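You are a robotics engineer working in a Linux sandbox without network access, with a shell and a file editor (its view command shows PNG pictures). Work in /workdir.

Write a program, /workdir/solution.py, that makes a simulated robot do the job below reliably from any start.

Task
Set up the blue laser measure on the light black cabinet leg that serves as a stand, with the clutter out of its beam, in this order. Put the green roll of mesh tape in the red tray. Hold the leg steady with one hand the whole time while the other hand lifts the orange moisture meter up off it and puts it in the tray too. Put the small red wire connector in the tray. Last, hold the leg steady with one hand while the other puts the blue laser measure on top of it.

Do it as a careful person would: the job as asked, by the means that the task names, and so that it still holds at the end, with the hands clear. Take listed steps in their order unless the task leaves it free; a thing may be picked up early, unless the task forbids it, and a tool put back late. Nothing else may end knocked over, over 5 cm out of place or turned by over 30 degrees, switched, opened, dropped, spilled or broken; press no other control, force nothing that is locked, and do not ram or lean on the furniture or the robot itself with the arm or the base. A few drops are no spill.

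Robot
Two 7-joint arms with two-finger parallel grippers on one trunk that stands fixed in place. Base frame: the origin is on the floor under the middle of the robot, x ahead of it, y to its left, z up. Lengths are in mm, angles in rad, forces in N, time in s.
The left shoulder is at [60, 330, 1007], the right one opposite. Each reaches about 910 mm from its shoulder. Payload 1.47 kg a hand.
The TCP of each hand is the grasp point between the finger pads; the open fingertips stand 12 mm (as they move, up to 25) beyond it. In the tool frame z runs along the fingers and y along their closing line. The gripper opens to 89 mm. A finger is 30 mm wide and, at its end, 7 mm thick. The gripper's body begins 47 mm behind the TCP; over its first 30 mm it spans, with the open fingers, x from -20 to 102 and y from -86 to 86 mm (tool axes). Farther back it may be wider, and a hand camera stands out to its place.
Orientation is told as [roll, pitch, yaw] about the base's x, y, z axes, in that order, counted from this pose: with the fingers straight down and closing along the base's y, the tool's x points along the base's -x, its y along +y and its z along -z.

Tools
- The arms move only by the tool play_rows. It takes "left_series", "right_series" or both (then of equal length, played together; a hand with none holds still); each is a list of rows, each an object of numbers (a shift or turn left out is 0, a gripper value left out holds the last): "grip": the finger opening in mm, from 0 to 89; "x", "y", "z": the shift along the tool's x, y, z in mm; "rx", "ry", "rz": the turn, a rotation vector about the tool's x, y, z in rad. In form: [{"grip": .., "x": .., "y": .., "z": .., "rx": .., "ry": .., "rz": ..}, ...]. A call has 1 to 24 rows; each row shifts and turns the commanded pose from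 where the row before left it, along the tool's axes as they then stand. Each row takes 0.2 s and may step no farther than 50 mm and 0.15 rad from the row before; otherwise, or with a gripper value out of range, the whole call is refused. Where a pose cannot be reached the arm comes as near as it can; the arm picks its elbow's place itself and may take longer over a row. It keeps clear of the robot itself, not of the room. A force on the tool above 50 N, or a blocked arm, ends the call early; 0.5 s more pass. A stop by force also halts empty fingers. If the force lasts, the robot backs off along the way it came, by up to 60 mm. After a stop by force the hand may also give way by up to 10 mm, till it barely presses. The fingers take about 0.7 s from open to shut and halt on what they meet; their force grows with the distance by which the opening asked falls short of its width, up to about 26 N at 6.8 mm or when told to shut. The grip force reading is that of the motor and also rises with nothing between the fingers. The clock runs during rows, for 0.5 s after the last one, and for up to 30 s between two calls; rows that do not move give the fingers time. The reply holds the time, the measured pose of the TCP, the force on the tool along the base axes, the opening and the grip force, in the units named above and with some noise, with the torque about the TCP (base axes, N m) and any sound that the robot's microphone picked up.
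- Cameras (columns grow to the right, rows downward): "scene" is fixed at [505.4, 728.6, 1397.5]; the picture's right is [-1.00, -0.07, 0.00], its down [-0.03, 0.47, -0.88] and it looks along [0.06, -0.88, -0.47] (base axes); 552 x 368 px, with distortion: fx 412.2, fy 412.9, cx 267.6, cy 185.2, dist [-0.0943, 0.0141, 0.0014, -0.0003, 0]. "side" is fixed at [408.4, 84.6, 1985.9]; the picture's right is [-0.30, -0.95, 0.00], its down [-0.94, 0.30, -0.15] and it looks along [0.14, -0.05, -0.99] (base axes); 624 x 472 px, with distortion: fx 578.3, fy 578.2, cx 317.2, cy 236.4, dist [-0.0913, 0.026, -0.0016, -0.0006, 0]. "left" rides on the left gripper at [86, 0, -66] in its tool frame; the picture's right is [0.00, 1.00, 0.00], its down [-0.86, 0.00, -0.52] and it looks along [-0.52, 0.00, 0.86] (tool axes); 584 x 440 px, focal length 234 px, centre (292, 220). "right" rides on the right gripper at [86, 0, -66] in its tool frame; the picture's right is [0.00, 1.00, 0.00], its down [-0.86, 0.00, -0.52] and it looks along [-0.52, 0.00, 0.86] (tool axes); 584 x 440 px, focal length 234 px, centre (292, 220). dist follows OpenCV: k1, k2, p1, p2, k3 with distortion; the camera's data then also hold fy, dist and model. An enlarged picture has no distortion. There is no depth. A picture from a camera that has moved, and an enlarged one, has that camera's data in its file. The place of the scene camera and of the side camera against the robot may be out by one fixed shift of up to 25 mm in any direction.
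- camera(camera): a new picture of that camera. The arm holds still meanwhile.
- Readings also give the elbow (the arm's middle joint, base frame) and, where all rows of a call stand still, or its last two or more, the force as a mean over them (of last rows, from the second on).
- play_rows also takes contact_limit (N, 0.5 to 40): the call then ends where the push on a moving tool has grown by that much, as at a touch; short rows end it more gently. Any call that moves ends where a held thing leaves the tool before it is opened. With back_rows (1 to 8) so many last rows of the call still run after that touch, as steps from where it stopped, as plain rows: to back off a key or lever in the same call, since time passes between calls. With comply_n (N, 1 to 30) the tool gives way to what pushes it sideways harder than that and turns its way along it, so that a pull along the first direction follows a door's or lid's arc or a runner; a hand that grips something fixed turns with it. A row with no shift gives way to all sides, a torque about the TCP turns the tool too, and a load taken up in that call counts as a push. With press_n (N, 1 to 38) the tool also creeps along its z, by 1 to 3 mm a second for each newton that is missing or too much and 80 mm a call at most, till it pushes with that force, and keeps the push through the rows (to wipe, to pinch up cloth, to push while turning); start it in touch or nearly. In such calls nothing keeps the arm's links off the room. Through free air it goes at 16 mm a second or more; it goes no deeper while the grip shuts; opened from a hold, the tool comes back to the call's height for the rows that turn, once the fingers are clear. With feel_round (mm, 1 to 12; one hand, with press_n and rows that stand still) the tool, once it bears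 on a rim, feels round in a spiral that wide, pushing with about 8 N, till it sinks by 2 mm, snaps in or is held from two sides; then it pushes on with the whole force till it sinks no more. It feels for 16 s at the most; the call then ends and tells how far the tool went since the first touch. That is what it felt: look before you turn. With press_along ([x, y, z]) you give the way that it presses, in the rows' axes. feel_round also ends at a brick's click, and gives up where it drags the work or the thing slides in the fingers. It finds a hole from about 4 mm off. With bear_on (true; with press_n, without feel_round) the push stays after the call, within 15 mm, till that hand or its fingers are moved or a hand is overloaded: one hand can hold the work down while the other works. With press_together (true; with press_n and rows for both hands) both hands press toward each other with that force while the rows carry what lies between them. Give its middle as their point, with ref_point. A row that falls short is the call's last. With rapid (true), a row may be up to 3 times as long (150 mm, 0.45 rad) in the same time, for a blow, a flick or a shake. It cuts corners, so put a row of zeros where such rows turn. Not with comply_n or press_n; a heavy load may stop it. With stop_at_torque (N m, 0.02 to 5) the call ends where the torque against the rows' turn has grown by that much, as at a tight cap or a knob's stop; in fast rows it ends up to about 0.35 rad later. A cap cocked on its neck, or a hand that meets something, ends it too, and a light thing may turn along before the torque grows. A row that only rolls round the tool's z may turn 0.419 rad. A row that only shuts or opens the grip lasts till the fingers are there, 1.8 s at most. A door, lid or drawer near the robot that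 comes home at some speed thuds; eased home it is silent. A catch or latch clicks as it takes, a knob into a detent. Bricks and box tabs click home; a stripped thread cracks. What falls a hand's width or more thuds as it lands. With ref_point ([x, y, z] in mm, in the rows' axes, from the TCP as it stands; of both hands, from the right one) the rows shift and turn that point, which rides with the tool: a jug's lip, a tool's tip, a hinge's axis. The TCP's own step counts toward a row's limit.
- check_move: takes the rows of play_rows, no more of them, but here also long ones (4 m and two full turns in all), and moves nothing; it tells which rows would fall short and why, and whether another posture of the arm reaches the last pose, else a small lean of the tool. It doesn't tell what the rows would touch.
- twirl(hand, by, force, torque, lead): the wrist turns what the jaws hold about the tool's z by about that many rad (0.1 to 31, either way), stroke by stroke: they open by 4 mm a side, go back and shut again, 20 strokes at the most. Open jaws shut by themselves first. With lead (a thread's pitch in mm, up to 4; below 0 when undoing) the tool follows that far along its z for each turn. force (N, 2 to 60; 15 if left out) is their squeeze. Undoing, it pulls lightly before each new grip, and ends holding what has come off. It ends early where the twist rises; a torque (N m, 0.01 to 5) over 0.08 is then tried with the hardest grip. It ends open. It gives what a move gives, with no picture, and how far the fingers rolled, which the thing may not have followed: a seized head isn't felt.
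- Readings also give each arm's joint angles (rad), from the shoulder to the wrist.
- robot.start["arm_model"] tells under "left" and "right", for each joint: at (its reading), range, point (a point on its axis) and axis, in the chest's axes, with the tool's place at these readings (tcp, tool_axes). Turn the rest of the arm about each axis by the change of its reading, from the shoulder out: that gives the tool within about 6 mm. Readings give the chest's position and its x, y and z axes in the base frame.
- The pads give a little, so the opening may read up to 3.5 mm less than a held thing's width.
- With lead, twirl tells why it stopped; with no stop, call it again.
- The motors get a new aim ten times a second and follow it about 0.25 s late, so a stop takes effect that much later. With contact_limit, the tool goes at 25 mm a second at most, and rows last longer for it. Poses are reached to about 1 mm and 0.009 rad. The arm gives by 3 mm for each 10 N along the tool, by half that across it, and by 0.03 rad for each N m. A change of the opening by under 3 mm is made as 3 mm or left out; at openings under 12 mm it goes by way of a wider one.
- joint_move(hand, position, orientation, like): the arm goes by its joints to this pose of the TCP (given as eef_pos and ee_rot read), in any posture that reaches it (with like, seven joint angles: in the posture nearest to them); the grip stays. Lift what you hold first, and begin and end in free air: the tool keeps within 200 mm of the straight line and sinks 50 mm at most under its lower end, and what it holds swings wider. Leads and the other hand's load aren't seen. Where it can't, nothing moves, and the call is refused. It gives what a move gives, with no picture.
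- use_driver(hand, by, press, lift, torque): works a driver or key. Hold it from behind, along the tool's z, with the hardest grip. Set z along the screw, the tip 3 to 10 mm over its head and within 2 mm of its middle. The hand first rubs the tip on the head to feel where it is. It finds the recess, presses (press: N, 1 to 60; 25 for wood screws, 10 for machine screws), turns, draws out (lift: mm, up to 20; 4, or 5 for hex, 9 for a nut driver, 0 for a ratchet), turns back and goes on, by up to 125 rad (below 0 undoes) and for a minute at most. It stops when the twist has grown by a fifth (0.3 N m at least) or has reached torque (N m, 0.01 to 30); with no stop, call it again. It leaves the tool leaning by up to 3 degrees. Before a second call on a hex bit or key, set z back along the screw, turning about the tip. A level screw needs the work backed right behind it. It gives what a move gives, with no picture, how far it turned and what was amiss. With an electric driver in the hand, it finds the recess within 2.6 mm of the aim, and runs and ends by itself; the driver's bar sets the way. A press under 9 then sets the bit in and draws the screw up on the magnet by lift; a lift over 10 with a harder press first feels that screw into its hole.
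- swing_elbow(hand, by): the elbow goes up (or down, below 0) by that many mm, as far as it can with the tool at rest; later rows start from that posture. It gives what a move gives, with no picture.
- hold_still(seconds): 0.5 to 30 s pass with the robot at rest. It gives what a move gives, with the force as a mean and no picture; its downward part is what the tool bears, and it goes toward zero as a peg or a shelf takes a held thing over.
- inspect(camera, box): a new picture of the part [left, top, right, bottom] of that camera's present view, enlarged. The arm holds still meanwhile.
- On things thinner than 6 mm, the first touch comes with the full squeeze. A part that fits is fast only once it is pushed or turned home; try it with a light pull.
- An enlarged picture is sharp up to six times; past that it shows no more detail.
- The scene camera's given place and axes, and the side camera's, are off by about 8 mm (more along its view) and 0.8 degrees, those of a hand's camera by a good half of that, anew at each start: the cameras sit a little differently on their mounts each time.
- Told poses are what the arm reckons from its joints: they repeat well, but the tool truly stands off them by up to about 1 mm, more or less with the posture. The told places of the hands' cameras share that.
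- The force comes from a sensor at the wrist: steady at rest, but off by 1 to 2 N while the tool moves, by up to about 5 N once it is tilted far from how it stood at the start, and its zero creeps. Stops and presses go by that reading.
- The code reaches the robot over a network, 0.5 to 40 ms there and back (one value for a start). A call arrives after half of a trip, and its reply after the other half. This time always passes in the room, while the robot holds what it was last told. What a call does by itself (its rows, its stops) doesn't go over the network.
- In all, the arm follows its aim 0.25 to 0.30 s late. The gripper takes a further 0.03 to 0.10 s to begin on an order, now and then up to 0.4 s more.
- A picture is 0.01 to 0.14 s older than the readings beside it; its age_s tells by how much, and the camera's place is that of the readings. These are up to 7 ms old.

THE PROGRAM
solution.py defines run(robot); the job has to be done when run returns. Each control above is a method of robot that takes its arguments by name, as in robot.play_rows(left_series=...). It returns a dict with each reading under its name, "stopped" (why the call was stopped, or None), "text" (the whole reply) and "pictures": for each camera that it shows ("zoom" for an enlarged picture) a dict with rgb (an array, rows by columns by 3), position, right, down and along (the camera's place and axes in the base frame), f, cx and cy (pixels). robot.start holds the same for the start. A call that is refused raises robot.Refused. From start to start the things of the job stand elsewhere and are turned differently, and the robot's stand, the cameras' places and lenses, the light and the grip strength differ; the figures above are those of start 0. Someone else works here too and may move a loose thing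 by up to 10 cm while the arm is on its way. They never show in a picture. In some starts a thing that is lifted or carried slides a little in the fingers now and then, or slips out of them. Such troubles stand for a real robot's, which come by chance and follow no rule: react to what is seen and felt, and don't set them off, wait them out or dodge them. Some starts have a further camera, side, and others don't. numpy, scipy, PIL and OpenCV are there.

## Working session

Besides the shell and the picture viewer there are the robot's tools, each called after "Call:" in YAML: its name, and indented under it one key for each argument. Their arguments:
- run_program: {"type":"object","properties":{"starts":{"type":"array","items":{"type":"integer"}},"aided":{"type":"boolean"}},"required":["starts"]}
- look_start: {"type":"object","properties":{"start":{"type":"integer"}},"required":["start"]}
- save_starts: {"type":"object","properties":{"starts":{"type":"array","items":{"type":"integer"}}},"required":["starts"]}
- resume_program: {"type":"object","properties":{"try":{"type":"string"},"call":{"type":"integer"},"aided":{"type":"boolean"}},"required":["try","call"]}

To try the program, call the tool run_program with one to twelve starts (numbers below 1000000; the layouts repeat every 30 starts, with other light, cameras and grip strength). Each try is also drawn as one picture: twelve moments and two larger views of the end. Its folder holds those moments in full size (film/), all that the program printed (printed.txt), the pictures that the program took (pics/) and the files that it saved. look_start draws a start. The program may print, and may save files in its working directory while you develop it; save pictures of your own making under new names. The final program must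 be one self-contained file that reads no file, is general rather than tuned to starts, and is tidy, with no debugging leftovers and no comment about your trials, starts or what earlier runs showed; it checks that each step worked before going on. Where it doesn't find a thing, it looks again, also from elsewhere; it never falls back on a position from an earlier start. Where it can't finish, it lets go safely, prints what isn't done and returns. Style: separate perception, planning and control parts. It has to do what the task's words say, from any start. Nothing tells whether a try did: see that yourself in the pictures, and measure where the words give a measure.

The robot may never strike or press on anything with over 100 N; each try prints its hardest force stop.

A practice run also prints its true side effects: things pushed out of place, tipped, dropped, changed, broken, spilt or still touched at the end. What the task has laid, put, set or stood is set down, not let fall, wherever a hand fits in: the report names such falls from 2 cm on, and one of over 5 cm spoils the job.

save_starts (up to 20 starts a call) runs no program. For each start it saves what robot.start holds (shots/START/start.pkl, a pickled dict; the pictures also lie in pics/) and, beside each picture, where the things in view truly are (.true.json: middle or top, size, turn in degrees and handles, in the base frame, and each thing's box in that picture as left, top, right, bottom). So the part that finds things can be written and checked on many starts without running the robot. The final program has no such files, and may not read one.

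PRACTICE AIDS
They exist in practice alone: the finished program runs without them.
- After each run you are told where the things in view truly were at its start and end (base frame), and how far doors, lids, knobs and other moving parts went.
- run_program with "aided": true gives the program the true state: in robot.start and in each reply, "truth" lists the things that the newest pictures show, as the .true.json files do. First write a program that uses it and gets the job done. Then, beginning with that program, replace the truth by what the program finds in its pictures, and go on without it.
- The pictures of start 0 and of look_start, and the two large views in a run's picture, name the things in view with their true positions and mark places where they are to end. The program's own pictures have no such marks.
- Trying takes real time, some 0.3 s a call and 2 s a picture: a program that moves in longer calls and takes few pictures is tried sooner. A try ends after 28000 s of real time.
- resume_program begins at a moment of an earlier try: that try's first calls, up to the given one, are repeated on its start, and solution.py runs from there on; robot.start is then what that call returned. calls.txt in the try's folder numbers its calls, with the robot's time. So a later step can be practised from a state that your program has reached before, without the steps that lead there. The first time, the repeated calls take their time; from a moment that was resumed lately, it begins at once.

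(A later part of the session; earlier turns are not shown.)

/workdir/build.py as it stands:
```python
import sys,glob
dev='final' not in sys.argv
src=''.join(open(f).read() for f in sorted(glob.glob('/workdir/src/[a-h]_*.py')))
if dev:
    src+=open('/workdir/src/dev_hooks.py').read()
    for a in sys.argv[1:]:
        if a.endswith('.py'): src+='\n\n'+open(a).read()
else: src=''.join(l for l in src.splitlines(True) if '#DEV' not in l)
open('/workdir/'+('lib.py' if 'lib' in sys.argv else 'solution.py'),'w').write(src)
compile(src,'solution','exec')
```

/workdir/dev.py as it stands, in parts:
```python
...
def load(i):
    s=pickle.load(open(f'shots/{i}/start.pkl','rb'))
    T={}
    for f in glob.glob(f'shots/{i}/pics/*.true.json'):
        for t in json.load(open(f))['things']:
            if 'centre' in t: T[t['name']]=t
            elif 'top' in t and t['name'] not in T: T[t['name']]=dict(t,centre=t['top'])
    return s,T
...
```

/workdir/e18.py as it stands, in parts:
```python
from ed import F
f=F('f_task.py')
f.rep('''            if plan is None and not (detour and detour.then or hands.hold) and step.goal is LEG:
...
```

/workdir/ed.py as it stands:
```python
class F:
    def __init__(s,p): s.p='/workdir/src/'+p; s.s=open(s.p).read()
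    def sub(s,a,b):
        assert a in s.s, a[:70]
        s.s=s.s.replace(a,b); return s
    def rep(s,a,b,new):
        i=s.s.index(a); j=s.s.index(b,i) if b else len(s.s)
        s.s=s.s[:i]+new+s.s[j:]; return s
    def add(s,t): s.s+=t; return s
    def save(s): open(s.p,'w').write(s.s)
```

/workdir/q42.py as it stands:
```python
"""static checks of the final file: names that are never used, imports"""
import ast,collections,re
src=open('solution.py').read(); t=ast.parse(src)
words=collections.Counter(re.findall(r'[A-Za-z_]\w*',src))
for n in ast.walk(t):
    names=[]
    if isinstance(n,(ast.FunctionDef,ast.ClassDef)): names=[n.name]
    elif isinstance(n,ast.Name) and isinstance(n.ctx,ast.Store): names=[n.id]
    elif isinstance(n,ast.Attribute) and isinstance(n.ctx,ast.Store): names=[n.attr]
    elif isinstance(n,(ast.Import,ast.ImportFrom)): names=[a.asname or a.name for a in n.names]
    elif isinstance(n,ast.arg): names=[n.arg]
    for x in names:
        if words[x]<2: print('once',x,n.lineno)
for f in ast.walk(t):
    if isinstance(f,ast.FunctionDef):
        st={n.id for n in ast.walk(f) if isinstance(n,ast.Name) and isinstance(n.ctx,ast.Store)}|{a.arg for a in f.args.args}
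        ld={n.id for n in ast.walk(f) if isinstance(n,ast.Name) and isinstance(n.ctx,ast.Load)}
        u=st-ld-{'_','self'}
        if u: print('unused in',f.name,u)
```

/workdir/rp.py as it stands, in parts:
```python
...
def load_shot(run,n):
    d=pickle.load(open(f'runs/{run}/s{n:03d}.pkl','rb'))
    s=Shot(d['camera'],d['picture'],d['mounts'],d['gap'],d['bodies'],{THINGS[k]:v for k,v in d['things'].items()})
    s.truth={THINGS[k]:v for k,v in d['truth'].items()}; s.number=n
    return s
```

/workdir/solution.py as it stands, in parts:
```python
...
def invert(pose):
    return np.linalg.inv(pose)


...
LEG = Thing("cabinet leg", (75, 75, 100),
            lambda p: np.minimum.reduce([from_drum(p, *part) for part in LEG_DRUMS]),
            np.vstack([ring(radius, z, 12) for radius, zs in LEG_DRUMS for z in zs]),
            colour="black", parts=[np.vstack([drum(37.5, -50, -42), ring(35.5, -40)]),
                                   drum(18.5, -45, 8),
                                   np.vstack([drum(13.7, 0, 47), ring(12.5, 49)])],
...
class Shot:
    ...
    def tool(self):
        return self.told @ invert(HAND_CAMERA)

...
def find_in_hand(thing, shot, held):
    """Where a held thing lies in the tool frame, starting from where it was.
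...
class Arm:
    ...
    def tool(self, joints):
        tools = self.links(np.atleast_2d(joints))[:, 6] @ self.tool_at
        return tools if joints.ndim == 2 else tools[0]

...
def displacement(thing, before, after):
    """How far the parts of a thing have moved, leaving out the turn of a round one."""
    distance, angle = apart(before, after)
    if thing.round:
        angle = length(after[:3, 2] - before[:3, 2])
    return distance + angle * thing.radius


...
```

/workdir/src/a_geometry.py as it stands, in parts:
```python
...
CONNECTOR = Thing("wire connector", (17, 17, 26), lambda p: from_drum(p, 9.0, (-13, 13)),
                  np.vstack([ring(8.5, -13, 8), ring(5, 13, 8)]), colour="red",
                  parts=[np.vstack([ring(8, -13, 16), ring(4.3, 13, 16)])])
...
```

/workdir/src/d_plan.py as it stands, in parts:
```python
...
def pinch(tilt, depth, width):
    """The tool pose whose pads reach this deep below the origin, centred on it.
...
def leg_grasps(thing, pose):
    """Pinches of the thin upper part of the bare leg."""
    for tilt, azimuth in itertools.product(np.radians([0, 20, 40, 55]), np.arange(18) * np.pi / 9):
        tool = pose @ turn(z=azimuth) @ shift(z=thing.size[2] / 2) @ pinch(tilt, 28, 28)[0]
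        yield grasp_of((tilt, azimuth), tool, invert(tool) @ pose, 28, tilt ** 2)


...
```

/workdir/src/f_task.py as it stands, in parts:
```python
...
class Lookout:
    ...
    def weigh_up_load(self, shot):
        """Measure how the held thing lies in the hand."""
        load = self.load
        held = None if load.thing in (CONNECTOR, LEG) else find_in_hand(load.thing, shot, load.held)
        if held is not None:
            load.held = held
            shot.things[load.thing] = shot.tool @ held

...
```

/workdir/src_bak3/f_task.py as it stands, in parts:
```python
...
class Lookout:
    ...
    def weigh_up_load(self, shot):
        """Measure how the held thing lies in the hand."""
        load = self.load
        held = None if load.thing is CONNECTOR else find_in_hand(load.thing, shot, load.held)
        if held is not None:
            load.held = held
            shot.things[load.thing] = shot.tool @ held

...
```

```bash
cd /workdir && awk -F'|' '$1+0>266 && $1+0<330' runs/048_start218/trace.txt | grep -v -E "(fit|spot) (tray|tape|meter|measure|connector)" | cut -c1-200 | head -90; grep -n "^LEG\b\|^LEG =" -A8 src/a_geometry.py; cat show2.py
```

```text
266.3|  10   > l play_ 6 [672.5  72.4 988.5] F [ 0.   0.2 -0.5] g 56.00   
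266.3|  10       fit leg l11 [675.   71.3 940. ] -0 up 1 sup 0.80 view 1.00 moved 0.20 err [-1.  -0.7  0. ]
269.1|  10   > l play_ 9 [672.5  72.5 988.2] F [0.3 0.2 0. ] g 32.80   
269.1|  10 gripped cabinet leg 32.80 28
270.2|  10   > l play_ 3 [ 672.5   72.5 1000.2] F [-0.2  0.1 -1.3] g 32.80   
270.2|  10 delivery 0.10 short 0 cl 21.00 [660.  111.3 940. ]
271.7|  10   > l play_ 4 [ 672.3   72.7 1010.2] F [ 0.   0.  -1.3] g 32.80   
273.1|  10   > l play_ 4 [ 665.2   92.3 1010.8] F [ 0.1 -0.1 -1.2] g 32.80   
274.6|  10   > l play_ 4 [ 658.   112.1 1009.3] F [ 0.1  0.  -0.7] g 33.30   
275.7|  10   > l play_ 4 [ 658.3  112.4 1009.7] F [-0.1  0.  -0.1] g 33.30  stopped in row 3 (left hand): the force on the tool changed by as much as was asked; the commanded pose now li 
275.7|  10 set down True [ 0.8  0.2 21.6]
276.4|  10   > l play_ 1 [ 656.8  111.7 1009.5] F [ 0.4  0.  -0.6] g 33.30   
276.4|  10 SETBACK the cabinet leg met something on the way down
276.4|  11 delivery 0.06 short 0 cl 21.00 [653.8 134.9 940. ]
277.9|  11   > l play_ 4 [ 656.8  111.7 1009.5] F [ 0.3  0.1 -0.7] g 33.30   
279.4|  11   > l play_ 4 [ 654.6  123.9 1009.9] F [ 0.1 -0.2 -1.3] g 33.30   
280.8|  11   > l play_ 4 [ 650.5  135.9 1010.6] F [ 0.1 -0.2 -1.2] g 33.30   
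281.6|  11   > l play_ 1 [ 651.6  135.  1010.1] F [-0.1 -0.3 -1. ] g 33.30   
282.6|  11   > l play_ 4 [ 651.9  135.4 1009.4] F [ 0.1  0.  -0.3] g 33.30  stopped in row 2 (left hand): the force on the tool changed by as much as was asked; the commanded pose now li 
282.6|  11 set down True [ 0.6 -0.4 21.3]
283.3|  11   > l play_ 1 [ 651.1  135.9 1010.2] F [ 0.   0.  -1.3] g 33.30   
284.4|  11   > l play_ 7 [ 651.6  135.7 1009.4] F [ 0.2  0.  -0.2] g 33.30  stopped in row 3 (left hand): the force on the tool changed by as much as was asked; the commanded pose now li 
286.1|  11   > l play_ 5 [ 651.5  135.7 1009.4] F [ 0.2  0.  -0.8] g 46.40   
286.1|  11       spot leg l20 [655.2 133.4 940. ] -0 up 1 sup 0.79 view 0.97 moved 1.76 err [-0.8 -0.6 -0. ]
288.8|  11   > l play_ 10 [ 625.   145.9 1084.7] F [ 0.4 -0.1 -0.8] g 46.40   
288.8|  11 SETBACK the cabinet leg met something on the way down
291.3|  11   > l joint 0 [ 533.8  174.  1009. ] F [-0.1  0.1 -0.8] g 46.40  dq 0.01  
292.4|  11   > l play_ 1 [ 533.9  174.  1009.2] F [ 0.   0.  -0.7] g 88.30   
292.4|  11       spot leg l21 [655.6 134.  940. ] -0 up 1 sup 0.89 view 1.00 moved 0.74 err [-0.4  0.  -0. ]
292.4|  11       fit leg l21 [655.6 134.  940. ] -0 up 1 sup 0.89 view 1.00 moved 0.01 err [-0.4  0.  -0. ]
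295.9|  11   > l joint 0 [ 220.8  534.  1056.7] F [ 0.2  0.1 -0.3] g 88.30  dq 0.03  
295.9|  12       fit leg s22,s23 [656.4 133.  940. ] -0 up 1 sup 1.00 view 1.00 moved 1.27 err [ 0.4 -1.  -0. ]
295.9|  13 PLAN 4 l 2.4(g0.7 t15 x22 o28|d1.8 sh5 cl5) None
298.2|  13   > l play_ 1 [ 221.3  534.1 1056.7] F [ 0.2 -0.1 -0.2] g 46.40   
300.7|  13   > l joint 0 [ 588.   186.7 1084. ] F [ 0.2  0.1 -0.5] g 46.40  dq 0.04  
302.2|  13   > l joint 0 [ 709.6   69.9 1011.5] F [ 0.2  0.4 -0.8] g 46.40  dq 0.02  
302.2|  13       fit leg l24 [655.2 134.4 940. ] -0 up 1 sup 0.85 view 0.71 moved 0.57 err [-0.8  0.4 -0. ]
304.7|  13   > l play_ 6 [719.4  62.7 968.1] F [ 0.4 -0.4 -0.5] g 46.40   
304.7|  13       fit leg l25 [654.3 135.9 940. ] -0 up 1 sup 0.97 view 0.27 moved 1.75 err [-1.7  1.9 -0. ]
307.1|  13   > l play_ 6 [729.1  56.  926.1] F [ 0.6 -0.2  0.1] g 46.40   
311.3|  13   > l play_ 9 [729.1  54.9 925. ] F [ 0.1  0.1 -0.4] g 13.60   
311.3|  13 gripped wire connector 13.60 18
312.4|  13   > l play_ 3 [729.1  54.9 937.3] F [ 0.4  0.1 -0.6] g 13.60   
312.4|  13 delivery 1.59 short 5 cl 5.89 [467.4 -71.3 907. ]
314.4|  13   > l play_ 6 [728.9  55.3 998.5] F [ 0.3  0.  -0.5] g 13.60   
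316.6|  13   > l play_ 8 [596.3  -7.8 997.9] F [ 0.3  0.  -0.4] g 12.80   
316.6|  13       fit leg l29 [656.3 136.  940. ] -0 up 1 sup 0.96 view 0.98 moved 1.93 err [ 0.3  2.  -0. ]
318.8|  13   > l play_ 8 [464.5 -68.7 999.5] F [ 0.1  0.2 -0.6] g 12.80   
319.6|  13   > l play_ 1 [464.9 -68.5 999.5] F [ 0.3  0.1 -0.4] g 12.80   
322.5|  13   > l play_ 12 [465.2 -69.  939.1] F [ 0.   0.1 -0.2] g 12.80   
323.8|  13   > l play_ 4 [464.7 -69.  933.8] F [ 0.1  0.1 -0.3] g 12.80   
323.8|  13 set down False [-0. -0.  0.]
325.7|  13   > l play_ 5 [464.3 -69.2 933.9] F [-0.1 -0.2 -0.2] g 27.20   
328.1|  13   > l play_ 9 [ 451.4  -57.4 1001.9] F [-0.1  0.1 -0.6] g 27.20   
329.6|  13   > l joint 0 [ 393.6   90.8 1076.1] F [ 0.5  0.2 -0.3] g 27.20  dq 0.01  
260:LEG = Thing("cabinet leg", (75, 75, 100),
261-            lambda p: np.minimum.reduce([from_drum(p, *part) for part in LEG_DRUMS]),
262-            np.vstack([ring(radius, z, 12) for radius, zs in LEG_DRUMS for z in zs]),
263-            colour="black", parts=[np.vstack([drum(37.5, -50, -42), ring(35.5, -40)]),
264-                                   drum(18.5, -45, 8),
265-                                   np.vstack([drum(13.7, 0, 47), ring(12.5, 49)])],
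266-            plain=lambda p: p[:, 2] > -49.5)
267-
268-# Fixed parts of the workplace, as boxes in the frame of the bench's free front corner.
"""show2.py RUNPREFIX start:n[:mask] ..."""
from show import *
ims=[]
for a in sys.argv[2:]:
    st,n,*c=a.split(':'); s=load_shot(f'{sys.argv[1]}_start{st}',int(n))
    im=np.repeat((s.mask(c[0].replace('_',' '))*255).astype(np.uint8)[...,None],3,2) if c else drawn(s)
    cv2.putText(im,'start '+st,(120,15),0,0.5,(0,255,255),1); ims.append(im)
sheet(ims,3 if len(ims)>4 else 2)
```

```bash
cd /workdir && grep -n "LEG_DRUMS =" -B1 -A3 src/a_geometry.py; grep -n "^def pinch" -A22 src/d_plan.py; python - <<'E'
import cv2, numpy as np
ims=[cv2.imread(f'runs/048_start218/pics/{n}_left.png') for n in (184,187,189,191,193,196)]
cv2.imwrite('/tmp/v.png', np.vstack([np.hstack(ims[:3]),np.hstack(ims[3:])]))
E
sed -n 178,215p runs/048_start218/calls.txt
```

```text
239-TAPE_RADII = (34.0, 75.0)
240:LEG_DRUMS = ((37.5, (-50, -40)), (18.5, (-45, 9)), (14.5, (0, 50)))
241-LEG_TOP = BENCH_TOP + 100
242-
243-TRAY = Thing("red tray", (268, 188, 60),
362:def pinch(tilt, depth, width):
363-    """The tool pose whose pads reach this deep below the origin, centred on it.
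364-
365-    Also gives how far the sunk part of the pads spreads to either side.
366-    """
367-    pad = carry(aimed((0, 0, 0), 0, tilt), pad_points(width))
368-    level = pad[:, 2].min() - 1.5 + depth
369-    sunk = pad[pad[:, 2] < level, 0]
370-    middle, spread = (sunk.max() + sunk.min()) / 2, np.ptp(sunk) / 2 + 1.5
371-    return aimed((-middle, 0, -level), 0, tilt), spread
372-
373-
374-def grasp_of(kind, tool, held, width, cost):
375-    """Grasps of one kind hold a thing alike; held is its pose in the tool frame."""
376-    return SimpleNamespace(kind=kind, tool=tool, held=held, width=round(width), cost=cost)
377-
378-
379-def device_grasps(thing, pose):
380-    """Pinches across a device that spare its keys, from above or slanting along it.
381-
382-    A skew one turns the device square as it closes, unless it jams on the rounded end.
383-    """
384-    attitude = np.round(resting_attitude(thing, pose))
178 284.4 s play_rows
179 286.1 s play_rows
180 286.1 s camera
181 288.8 s play_rows
182 291.3 s joint_move
183 292.4 s play_rows
184 292.4 s camera
185 295.9 s joint_move
186 295.9 s camera
187 296.0 s camera
188 298.2 s play_rows
189 300.7 s joint_move
190 302.2 s joint_move
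191 302.2 s camera
192 304.7 s play_rows
193 304.7 s camera
194 307.1 s play_rows
195 307.1 s camera
196 311.3 s play_rows
197 312.4 s play_rows
198 312.4 s camera
199 314.4 s play_rows
200 314.4 s camera
201 316.6 s play_rows
202 316.6 s camera
203 318.8 s play_rows
204 318.8 s camera
205 319.6 s play_rows
206 322.5 s play_rows
207 323.8 s play_rows
208 325.7 s play_rows
209 328.1 s play_rows
210 328.1 s camera
211 329.6 s joint_move
212 331.6 s joint_move
213 332.7 s play_rows
214 332.7 s camera
215 332.7 s camera
```

View /tmp/v.png

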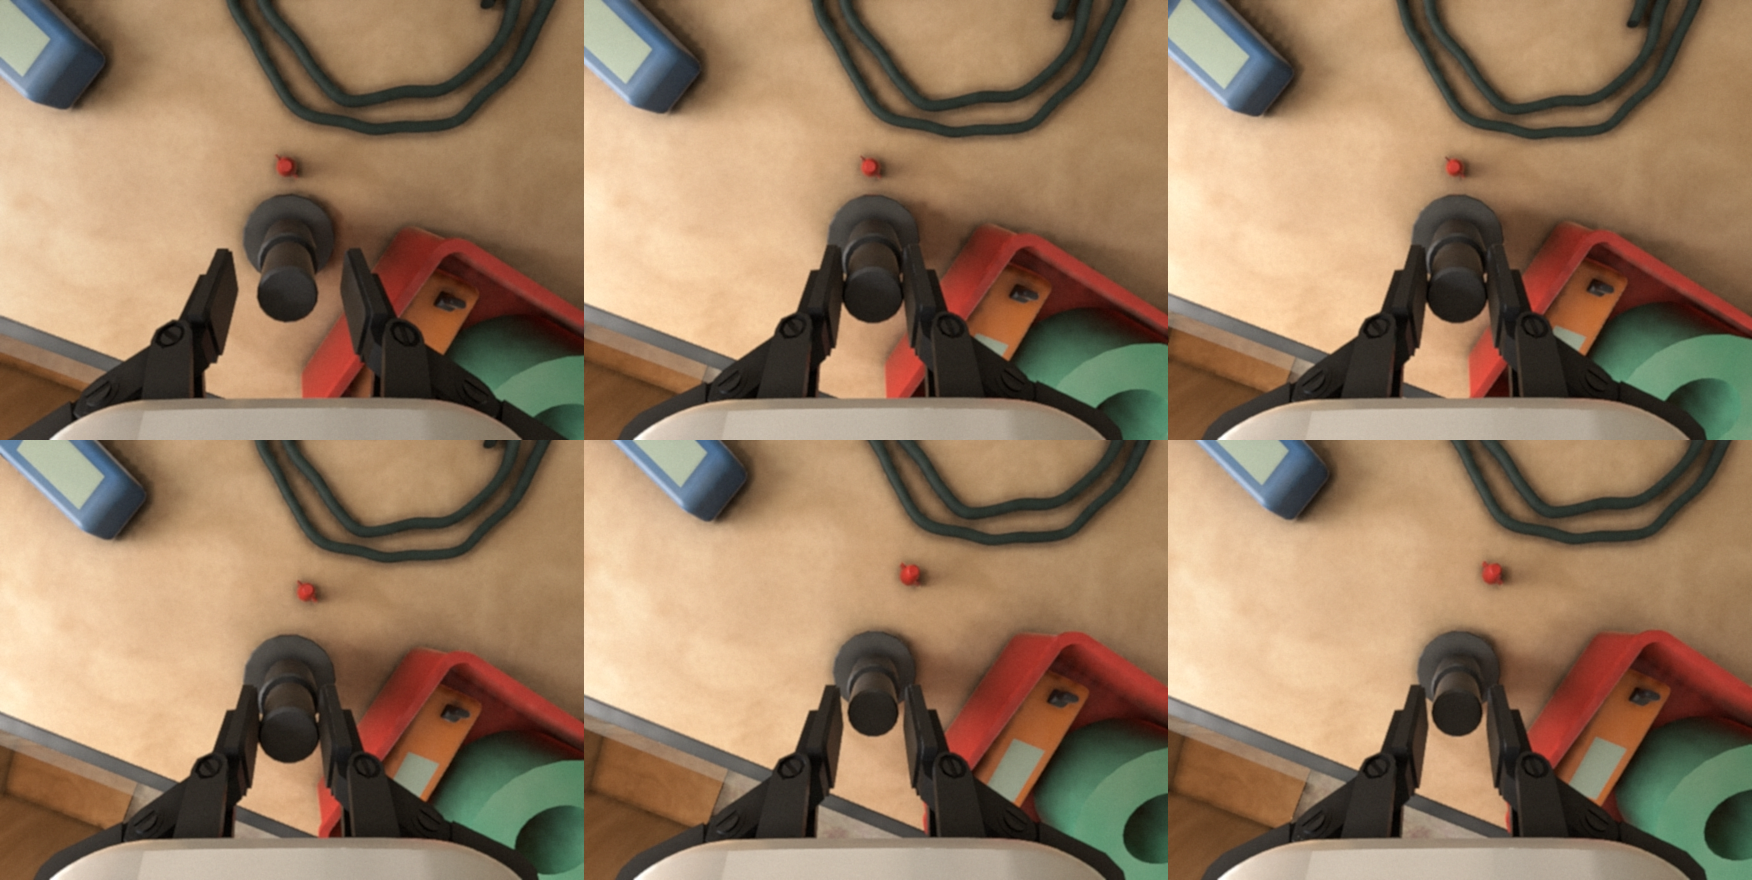

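```bash
cd /workdir && grep -n "^def find_in_hand" -A40 src/b_perception.py; cat show.py | head -60; cat src/dev_hooks.py; cat mk218.py
```

```text
416:def find_in_hand(thing, shot, held):
417-    """Where a held thing lies in the tool frame, starting from where it was.
418-
419-    Gives None if it isn't seen, or only end-on, which doesn't tell how it is tilted.
420-    """
421-    tool = shot.tool
422-    if not thing.round and abs(unit((invert(held) @ HAND_CAMERA)[:3, 3])[0]) > 0.85:
423-        return None
424-    play = (20, 4, 20, 0.2, 0.3, 0.1) if thing is TAPE else (20, 1.0, 20, 0.03, 0.3, 0.03)
425-    best = unmoved = Sighting(thing, tool @ held, [shot], np.repeat((3, 0.05), 3).clip(max=play),
426-                              tool[:3, :3])
427-    adjust([unmoved], (6, 4, 3, 3))
428-    record = unmoved.support + 0.06
429-    for x, z, pitch in itertools.product((0, -14, 14), (0, 12), (0, -0.3, 0.3)):
430-        slid = Sighting(thing, tool @ shift(x, 0, z) @ turn(y=pitch) @ held, [shot], play,
431-                        tool[:3, :3])
432-        adjust([slid], (24, 16, 12, 8, 5, 3, 3))
433-        score = slid.support * min(1, 0.2 + slid.in_view / max(unmoved.in_view, 0.01))
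434-        if score > record:
435-            best, record = slid, score
436-        if record > 0.75:
437-            break
438-    note('in hand', thing.name, best.support, best.in_view, best is unmoved, (invert(held) @ invert(tool) @ best.pose)[:3, 3], np.degrees(Rotation.from_matrix((invert(tool) @ best.pose @ invert(held))[:3, :3]).as_rotvec()), 's%d' % shot.number, off_truth(shot, thing, best.pose))  #DEV
439-    return invert(tool) @ best.pose if best.support > 0.4 and best.in_view > 0.15 else None
440-
441-
442-def align_cameras(shots, known):
443-    """Correct the cameras' mounts on the things and the fingers; returns the things' poses."""
444-    cameras = tuple(sorted({shot.camera for shot in shots}))
445-    things = [resting(thing, pose, shots) for thing, pose in known]
446-    hands = [Sighting(fingers(shot.gap), shot.tool, [shot], [FIXED] * 6)
447-             for shot in shots if shot.camera in HANDS]
448-    plays = [sighting.play for sighting in things]
449-    for sighting in things:
450-        sighting.play = np.full(6, FIXED)
451-    adjust(things + hands, (24, 20, 16, 12), cameras)
452-    for sighting, play in zip(things, plays):
453-        sighting.play = play
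454-    adjust(things + hands, (12, 8, 8, 5, 3, 3), cameras)
455-    return things
456-
"""show.py RUN n n n ...: pictures with the believed outlines"""
from rp import *
def drawn(s,things=None,scale=1):
    im=(s.rgb*255).astype(np.uint8)[...,::-1].copy()
    im=cv2.resize(im,None,fx=scale,fy=scale,interpolation=cv2.INTER_CUBIC)
    for t,p in (things or s.things).items():
        pts,_,_=outline(s,t,p)
        if len(pts):
            for u in s.project(carry(p,pts))[0][::2]:
                if np.all(np.abs(u)<5000): cv2.circle(im,tuple(int(round(x)) for x in (u+.5)*scale-.5),1,(255,0,255),-1)
    cv2.putText(im,'%s %d'%(s.camera,s.number),(5,15),0,0.5,(0,255,255),1)
    return im
def sheet(ims,cols,out='v/show.png'):
    h=max(i.shape[0] for i in ims); w=max(i.shape[1] for i in ims)
    S=np.zeros((h*((len(ims)+cols-1)//cols),w*cols,3),np.uint8)
    for k,i in enumerate(ims): S[k//cols*h:k//cols*h+i.shape[0],k%cols*w:k%cols*w+i.shape[1]]=i
    cv2.imwrite(out,S)
if __name__=='__main__':
    ims=[]
    for a in sys.argv[2:]:
        n,_,c=a.partition(':'); s=load_shot(sys.argv[1],int(n))
        if c: ims.append(np.repeat((s.mask(c.replace('_',' '))*255).astype(np.uint8)[...,None],3,2))
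        else: ims.append(drawn(s))
    sheet(ims,3 if len(ims)>4 else 2)


import pickle, time, re
np.set_printoptions(precision=1, suppress=True, linewidth=220)
DEV = SimpleNamespace(n=0, shots=0, file=None, truth={}, t0=time.time(), clock=0, robot=None)
TRUE = {TRAY: 'punch list tray', TAPE: 'mesh tape', METER: 'moisture meter', LASER: 'laser measure', CONNECTOR: 'wire connector', LEG: 'cabinet leg'}
def note(*a):
    if DEV.file:
        print('%5.1f|%4.0f' % (DEV.clock, time.process_time()), *[('%.2f' % x if isinstance(x, (float, np.floating)) else x) for x in a], file=DEV.file, flush=True)
def start_trace(robot):
    DEV.file = open('trace.txt', 'w')
    pickle.dump({k: robot.start[k] for k in ('arm_model', 'chest position', 'chest axes')}, open('robot.pkl', 'wb'))
    def picture(self, camera):
        reply = self.robot.camera(camera=camera); DEV.raw = reply.get('truth')
        return reply['pictures'][camera]
    Driver.picture = picture; DEV.raw = robot.start.get('truth')
def true_pose(thing):
    raw = DEV.raw
    if isinstance(raw, dict): raw = raw.get('things')
    for t in raw or ():
        if t['name'] == TRUE[thing] and 'centre' in t:
            return shift(*t['centre']) @ turn(z=np.radians(t['yaw'])) @ shift(-7.5 if thing is METER else 0)
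def trace_call(driver, control, arguments, reply):
    DEV.n += 1; DEV.clock = reply['clock']
    h = arguments.get('hand') or ('left' if 'left_series' in arguments else 'right')
    rows = arguments.get(h + '_series', [])
    extra = [l for l in reply['text'].split('\n') if l.strip() and not l.startswith(('left_', 'right_', 'chest', 'clock')) and 'joints allow a turn' not in l and not l.startswith('stopped')]
    dq = ' dq %.2f' % np.abs(driver.joints(h) - arguments['like']).max() if 'like' in arguments else ''
    note('  >', h[0], control[:5], len(rows), driver.tool(h)[:3, 3], 'F', np.array(reply[h + '_wrist_force']), 'g', driver.gap(h), dq, (reply['stopped'] or '')[:110], ' '.join(extra)[:260])
def dump_room(room):
    return dict(bench=room.bench, poses={k.name: v for k, v in room.poses.items()}, stances=dict(room.stances), clutter=None if room.clutter is None else room.clutter.data)
def keep_shot(job, shot, picture):
    DEV.shots += 1; shot.number = DEV.shots; DEV.room = job.room
    shot.truth = {k: true_pose(k) for k in TRUE}
    pickle.dump(dict(camera=shot.camera, picture=picture, mounts=dict(job.mounts), gap=shot.gap, bodies=shot.bodies, things={k.name: v for k, v in shot.things.items()}, truth={k.name: v for k, v in shot.truth.items()}, load=job.load and job.load.thing.name, room=dump_room(job.room)), open('s%03d.pkl' % DEV.shots, 'wb'))
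def off_truth(shot, thing, pose):
    t = shot.truth[thing]
    return '' if t is None else 'err %s' % (pose - t)[:3, 3]
def note_sight(job, what, thing, shots, found):
    old = job.room.poses.get(thing)
    note('     ', what, thing.name.split()[-1], ','.join(s.camera[0] + str(s.number) for s in shots), *(('none',) if found is None else (found.pose[:3, 3], '%.0f' % np.degrees(heading(found.pose[:, 0])), 'up %.0f' % found.pose[2, 2], 'sup', found.support, 'view', found.in_view, 'moved', '-' if old is None else apart(old, found.pose)[0], off_truth(shots[-1], thing, found.pose))))
def note_clutter(room):
    if room.clutter is not None:
        p = carry(invert(room.bench), np.c_[room.clutter.data, np.zeros(room.clutter.n)])
        note('clutter', len(p), p.min(0)[:2], p.max(0)[:2])
def note_plan(p):
    DEV.plans = getattr(DEV, 'plans', 0) + 1
    pickle.dump(dump_room(DEV.room), open('p%02d.pkl' % DEV.plans, 'wb'))
    if not p: return note('PLAN', DEV.plans, 'none')
    if hasattr(p, 'touch'): return note('PLAN', DEV.plans, 'drag', p.touch.hand, p.slide[:2, 3], p.cost)
    g = p.grasp; d = p.delivery
    note('PLAN', DEV.plans, '%s %.1f(g%.1f t%.0f x%.0f o%d|d%.1f sh%d cl%.0f)' % (g.hand[0], p.cost, g.cost, np.degrees(np.arccos(-g.tool[2, 2])), length(g.held[:3, 3]), g.opening - g.width, d.cost, d.short, d.carry.clearance), p.hold and 'hold %.1f spare %.0f slope %.0f' % (p.hold.cost, p.spare, np.degrees(np.arcsin(-p.hold.tool[2, 2]))))
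import sys,pickle,base64,subprocess
run='035_start128'
d=pickle.load(open(f'runs/{run}/p01.pkl','rb')); r=pickle.load(open(f'runs/{run}/robot.pkl','rb'))
blob=base64.b64encode(pickle.dumps((r,d))).decode()
open('x_resume.py','w').write(f'''
def run(robot):
    import base64
    r, saved = pickle.loads(base64.b64decode({blob!r}))
    robot.start.update(r); robot.start['pictures'] = dict.fromkeys(('scene', 'side', 'left', 'right'))
    start_trace(robot)
    job = Job(robot); room = job.room; R = np.radians
    room.bench = saved['bench']; DEV.room = room
    room.poses.update({{TRAY: TRAY.standing(499, -38, BENCH_TOP, R(-141)), TAPE: TAPE.standing(468, -72, TRAY_FLOOR),
        METER: METER.standing(556, 12, TRAY_FLOOR, R(137)) @ shift(-7.5), LASER: LASER.standing(894, 198, BENCH_TOP, R(-156)),
        LEG: LEG.standing(676, 72, BENCH_TOP), CONNECTOR: CONNECTOR.standing(732, 53, BENCH_TOP)}})
    job.leg_place = LEG.standing(648, 130, BENCH_TOP)
    job.driver.pause(0.5)
    job.survey()
    for step in STEPS[2:]:
        job.accomplish(step)
    print([job.is_done(s) for s in STEPS])
''')
subprocess.run([sys.executable,'build.py','x_resume.py'])
```

```bash
cd /workdir && cat rp.py | head -50; python build.py lib; cp final_v4.py solution.py; cat > q49.py <<'E'
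from rp import *
import sys
for n in range(11,21):
    s=load_shot('048_start218',n)
    if LEG not in s.things or s.camera!='left': continue
    if n==12: held=invert(s.tool)@s.things[LEG]
    if n<12: continue
    h=find_in_hand(LEG,s,held)
    print(n,None if h is None else ((s.tool@h)[:3,3].round(1),(s.tool@h)[:3,2].round(3),(s.tool@h-s.tool@held)[:3,3].round(1), round(displacement(LEG,held,h),1)))
    if h is not None: held=h
E
python q49.py
```

```text
"""offline helpers: load the room of a run's plan"""
import os, sys, pickle, time
os.environ['OMP_NUM_THREADS']='1'
import subprocess; os.environ.get("NOBUILD") or subprocess.run([sys.executable,'/workdir/build.py','lib'])
from lib import *
import lib
THINGS={t.name:t for t in TRUE}
def load_room(run,name):
    s=pickle.load(open(f'runs/{run}/robot.pkl','rb')); chest=pose_of(s['chest position'],np.array(s['chest axes']).T)
    room=Room({h:Arm(s['arm_model'][h],chest) for h in HANDS})
    d=pickle.load(open(f'runs/{run}/{name}.pkl','rb')); d=d.get('room',d)
    room.bench=d['bench']; room.poses={THINGS[k]:v for k,v in d['poses'].items()}; room.stances=d['stances']
    room.clutter=None if d['clutter'] is None else cKDTree(d['clutter'])
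    return room
def load_shot(run,n):
    d=pickle.load(open(f'runs/{run}/s{n:03d}.pkl','rb'))
    s=Shot(d['camera'],d['picture'],d['mounts'],d['gap'],d['bodies'],{THINGS[k]:v for k,v in d['things'].items()})
    s.truth={THINGS[k]:v for k,v in d['truth'].items()}; s.number=n
    return s
12 (array([674.7,  71.3, 952. ]), array([ 0., -0.,  1.]), array([-0.3, -0.1, -0.1]), np.float64(0.9))
13 (array([675.1,  70.9, 962.3]), array([-0.,  0.,  1.]), array([ 0.5, -0.4,  0.3]), np.float64(1.3))
14 (array([668. ,  90.9, 963.2]), array([-0., -0.,  1.]), array([ 0. , -0. ,  0.2]), np.float64(0.3))
15 (array([661.5, 110.5, 939.6]), array([ 0., -0.,  1.]), array([  0.7,  -0.2, -21.8]), np.float64(22.8))
16 (array([660.1, 109.8, 939.9]), array([ 0., -0.,  1.]), array([ 0.1, -0.1, -0. ]), np.float64(0.4))
17 (array([660.2, 109.7, 939.8]), array([ 0., -0.,  1.]), array([ 0. , -0. , -0.1]), np.float64(0.3))
18 (array([657.9, 122. , 940.2]), array([ 0., -0.,  1.]), array([-0.1, -0. , -0.2]), np.float64(0.3))
19 (array([654.2, 134. , 940.7]), array([ 0., -0.,  1.]), array([ 0.1, -0. , -0.1]), np.float64(0.3))
20 (array([654.4, 133.7, 939.2]), array([ 0., -0.,  1.]), array([-0.3,  0.3, -0.5]), np.float64(1.2))
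```

```bash
cd /workdir && cat > e19.py <<'E'
from ed import F
F('f_task.py').sub("held = None if load.thing in (CONNECTOR, LEG) else find_in_hand(load.thing, shot, load.held)",
 "held = None if load.thing is CONNECTOR else find_in_hand(load.thing, shot, load.held)").save()
F('d_plan.py').sub('''    """Pinches of the thin upper part of the bare leg."""''','''    """Pinches of the upper part of the bare leg."""''')\
 .sub("pinch(tilt, 28, 28)[0]","pinch(tilt, 28, 34)[0]").sub("invert(tool) @ pose, 28, tilt ** 2)","invert(tool) @ pose, 34, tilt ** 2)").save()
F('a_geometry.py').sub("(14.5, (0, 50)))","(17.0, (0, 50)))").save()
E
python e19.py && grep -n "^METER =\|^LASER =" -A3 src/a_geometry.py; grep -n "LEG_DRUMS\|LEG.skin\|LEG.distance" src/*.py; cat q48.py; python mk218.py; ls -la solution.py
```

```text
253:METER = device("moisture meter", "orange", (130, 55, 28), (-1, 54),
254-               [((-60, -38), (-8, 8), (14, 29)), ((65, 80), (-11, 11), (-2, 2))])
255:LASER = device("laser measure", "blue", (125, 55, 30), (-1, 52),
256-               [((-55, -38), (-8, 8), (15, 30)), ((-25, -7), (-9, 9), (15, 24))])
257-CONNECTOR = Thing("wire connector", (17, 17, 26), lambda p: from_drum(p, 9.0, (-13, 13)),
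258-                  np.vstack([ring(8.5, -13, 8), ring(5, 13, 8)]), colour="red",
src/a_geometry.py:240:LEG_DRUMS = ((37.5, (-50, -40)), (18.5, (-45, 9)), (17.0, (0, 50)))
src/a_geometry.py:261:            lambda p: np.minimum.reduce([from_drum(p, *part) for part in LEG_DRUMS]),
src/a_geometry.py:262:            np.vstack([ring(radius, z, 12) for radius, zs in LEG_DRUMS for z in zs]),
"""q48.py STEP VICTIM N layouts...: imagined attempts after a thing was moved"""
from rp import *
import glob
RUNS={}
for r in sorted(glob.glob('runs/03[1-6]_start*')): 
    if len(glob.glob(r+'/p[0-9]*.pkl'))>=4: RUNS[int(r.split('start')[1])%30]=r[5:]
def stage(layout,k):
    run=RUNS[layout]; files=sorted(glob.glob(f'runs/{run}/p[0-9]*.pkl'))
    first=load_room(run,'p01')
    for f in files:
        room=load_room(run,f.split('/')[-1][:-4]); P=room.poses
        intray=lambda t: t in P and from_box((invert(P[TRAY])@P[t])[:3,3],*TRAY_INSIDE)<0
        if next((i for i,t in enumerate((TAPE,METER,CONNECTOR)) if not intray(t)),3)==k:
            for h in HANDS: room.stances[h]=(home_joints(room.arms[h],h),OPEN)
            return room,first
class Done(Exception): pass
def imagine(room,k,leg_place):
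    job=Job.__new__(Job); log=[]
    job.room=room; job.tape_ends=(-1,1); job.leg_place=leg_place; DEV.room=room
    job.hands=SimpleNamespace(free=lambda:list(HANDS),hold=None)
    job.lookout=Lookout.__new__(Lookout); job.lookout.room=room; job.lookout.lost=set(); job.lookout.now=lambda:room
    def relocate(d,thing,planned):
        log.append('%s %s %.0f'%('drag' if hasattr(d,'touch') else 'move',thing.name.split()[-1],length((d.target-room.poses[thing])[:2,3]))); room.poses[thing]=d.target
    def carry_out(plan,step,planned): log.append('ok %.1f'%plan.cost); raise Done
    job.relocate,job.carry_out=relocate,carry_out
    try:
        for _ in range(6): job.attempt(STEPS[k])
        log.append('FAIL loops')
    except Done: pass
    except Unfinished: log.append('FAIL')
    return log
lib.note_plan=lambda p:None
def moved(room,victim,rng):
    pose=room.poses[victim]; rest=room.imagined({victim:None})
    for _ in range(200):
        d,a=rng.uniform(55,100),rng.uniform(0,2*np.pi)
        new=shift(d*np.cos(a),d*np.sin(a))@pose@turn(z=rng.uniform(-.2,.2)*(not victim.round))
        skin=placed(new[None],balls(victim.skin))
        if rest.from_things(skin)[0]>8 and room.over_bench(skin[0,:,:3],0).all() and room.from_fixtures(placed((shift(z=12)@new)[None],balls(victim.skin)))[0]>2: return new
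if __name__=='__main__':
    k,victim,n=int(sys.argv[1]),globals()[sys.argv[2]],sys.argv[3]
    for layout in map(int,sys.argv[4:]):
        for i in (range(int(n)) if ',' not in n else map(int,filter(None,n.split(',')))):
            if stage(layout,k) is None: break
            room,first=stage(layout,k)
            if victim not in room.poses: break
            new=moved(room,victim,np.random.default_rng([layout,i,k]))
            if new is None or STEPS[k].thing not in room.poses: continue
            leg_place=room.poses[LEG]; room.poses[victim]=new; t0=time.process_time()
            gap=length((room.poses[STEPS[k].thing]-room.poses[LEG if victim is STEPS[k].thing else victim])[:2,3])
            print(k,sys.argv[2],layout,i,'gap %.0f'%gap,imagine(room,k,leg_place),'%.0fs'%(time.process_time()-t0),flush=True)
-rw-r--r-- 1 agent agent 167093 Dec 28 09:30 solution.py
```

Call:
resume_program:
  try: "046_start218"
  call: 130
  aided: true

```text
start 218: the program ran to its end; ended at 446 s after 136 calls; force stops 0; side effects: none; picture: runs/049_start218/film.png
truly, at the start (base frame, mm): mesh tape middle [670.0, -272.0, 915.0], turned -14.0 degrees; punch list tray top [499.0, -38.0, 894.0], turned -141.0 degrees; cabinet leg middle [648.0, 130.0, 940.0], turned -135.0 degrees; moisture meter middle [643.0, 124.0, 1004.0], turned -135.0 degrees; wire connector middle [732.0, 53.0, 903.0], turned 23.0 degrees; laser measure middle [894.0, 198.0, 905.0], turned -156.0 degrees; moisture meter power switch middle [684.0, 165.0, 1025.0], turned to -0.0 degrees (shut 0.0, open 50.0); punch list tray middle [499.0, -38.0, 920.0], turned -141.0 degrees
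truly, at the end (base frame, mm): mesh tape middle [468.0, -72.0, 919.0], turned -56.0 degrees; punch list tray top [499.0, -38.0, 894.0], turned -141.0 degrees; cabinet leg middle [661.0, 111.0, 940.0], turned -140.0 degrees; moisture meter middle [556.0, 12.0, 908.0], turned 137.0 degrees; wire connector middle [471.0, -71.0, 907.0], turned -41.0 degrees; laser measure middle [662.0, 111.0, 1005.0], turned -170.0 degrees
truly, parts that move: moisture meter power switch turns from 0 (shut) to 50 (open) degrees: -0 at the start, -0 to -0 on the way, -0 at the end; laser measure measure key slides from 0 (shut) to 4 (open) mm: -0 at the start, -0 to -0 on the way, -0 at the end; laser measure power switch turns from 0 (shut) to 50 (open) degrees: 0 at the start, 0 to 0 on the way, -0 at the end
[np.True_, True, True, np.True_]
```

```bash
cd /workdir && cat runs/049_start218/printed.txt && grep -E "PLAN|in hand cabinet|set down|gripped|SETBACK" runs/049_start218/trace.txt | cut -c1-200
```

```text
[np.True_, True, True, np.True_]
250.0|   4 PLAN 1 none
250.0|   8 PLAN 2 none
250.0|  10 PLAN 3 l 0.4(g0.3 t20 x48 o28|d0.1 sh0 cl21) None
270.4|  10 gripped cabinet leg 33.30 34
271.5|  10 in hand cabinet leg 0.96 0.45 True [ 0.4 -0.1 -0.4] [ 0.5 -0.7  0.1] s12 err [-0.8 -0.5  0.8]
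273.0|  10 in hand cabinet leg 0.93 0.44 True [ 0.4 -0.3  0.1] [-0.1  0.6 -0. ] s13 err [-1.4 -0.5  0.7]
274.4|  10 in hand cabinet leg 1.00 0.44 True [ 0.2 -0.1  0.1] [-0.1  0.   0. ] s14 err [-1.  -0.8  1.3]
275.8|  10 in hand cabinet leg 1.00 0.44 True [-0.1  0.1 -0. ] [ 0.1 -0.   0. ] s15 err [-0.5 -0.9  0.8]
279.6|  11 set down True [ 0.8 -0.6  0.7]
291.3|  14 PLAN 4 l 3.0(g0.7 t15 x22 o28|d1.8 sh5 cl5) None
305.5|  14 gripped wire connector 15.20 18
318.0|  14 set down True [0.4 0.1 1.8]
326.5|  23 PLAN 5 none
326.5|  94 PLAN 6 drag left [-42.4 -84.9] 6.44
380.3|  99 PLAN 7 r 3.6(g1.9 t43 x54 o12|d0.7 sh0 cl13) hold 0.7 spare 19 slope 11
416.2|  99 gripped laser measure 54.70 55
426.7| 100 set down True [ 0.2  0.3 -0.2]
```

View /workdir/runs/049_start218/film.png

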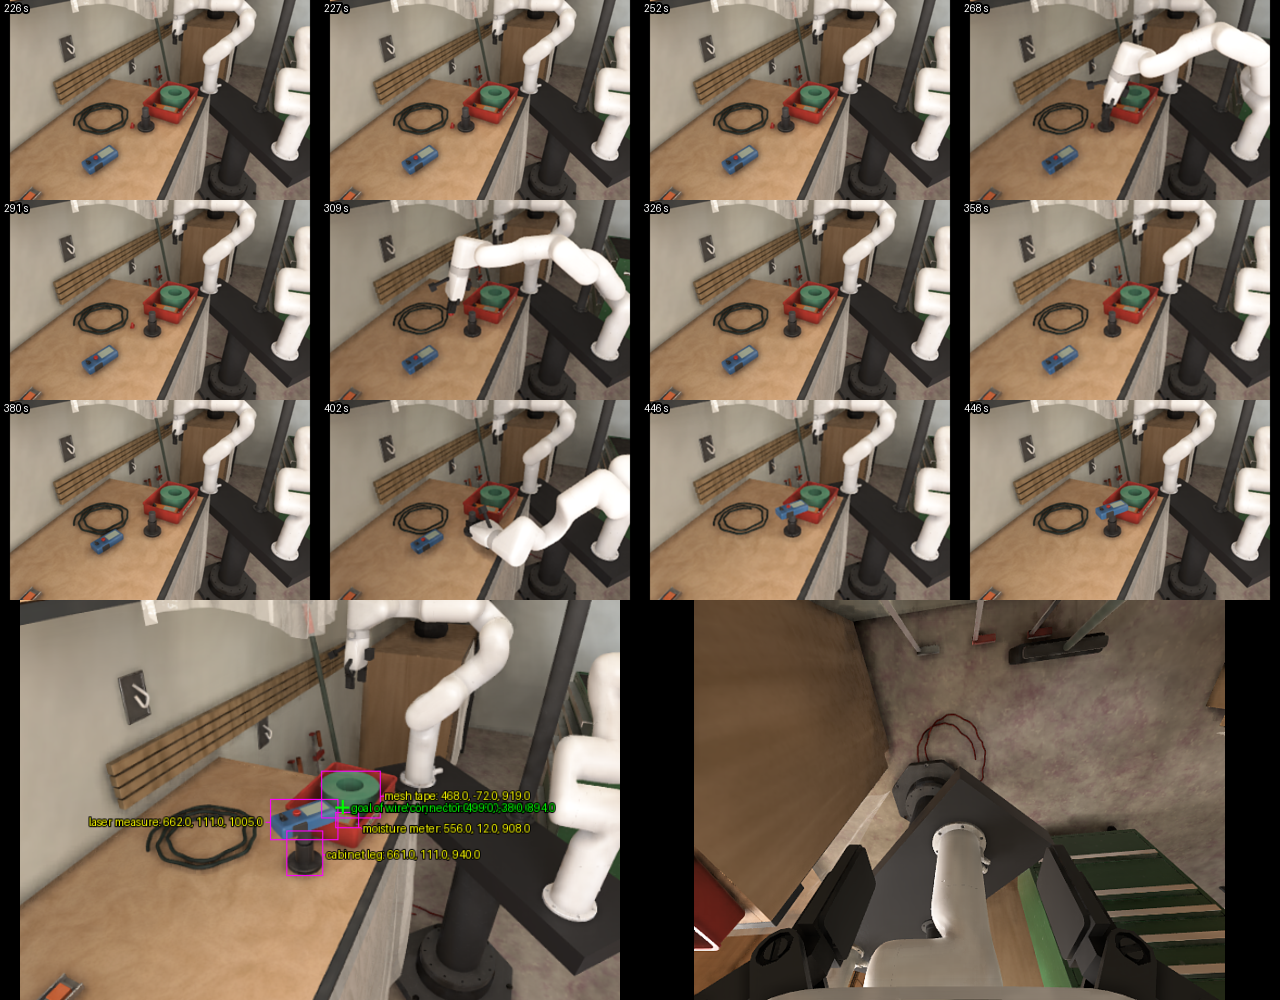

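```bash
cd /workdir && python build.py final && cp solution.py final_v5.py && python q42.py; grep -n -E "DEV|pickle|open\(|truth" solution.py; awk 'length>100' solution.py | wc -l; diff final_v4.py final_v5.py
```

```text
once run 2859
0
240c240
< LEG_DRUMS = ((37.5, (-50, -40)), (18.5, (-45, 9)), (14.5, (0, 50)))
---
> LEG_DRUMS = ((37.5, (-50, -40)), (18.5, (-45, 9)), (17.0, (0, 50)))
1451c1451
<     """Pinches of the thin upper part of the bare leg."""
---
>     """Pinches of the upper part of the bare leg."""
1453,1454c1453,1454
<         tool = pose @ turn(z=azimuth) @ shift(z=thing.size[2] / 2) @ pinch(tilt, 28, 28)[0]
<         yield grasp_of((tilt, azimuth), tool, invert(tool) @ pose, 28, tilt ** 2)
---
>         tool = pose @ turn(z=azimuth) @ shift(z=thing.size[2] / 2) @ pinch(tilt, 28, 34)[0]
>         yield grasp_of((tilt, azimuth), tool, invert(tool) @ pose, 34, tilt ** 2)
2272c2272
<         held = None if load.thing in (CONNECTOR, LEG) else find_in_hand(load.thing, shot, load.held)
---
>         held = None if load.thing is CONNECTOR else find_in_hand(load.thing, shot, load.held)
```

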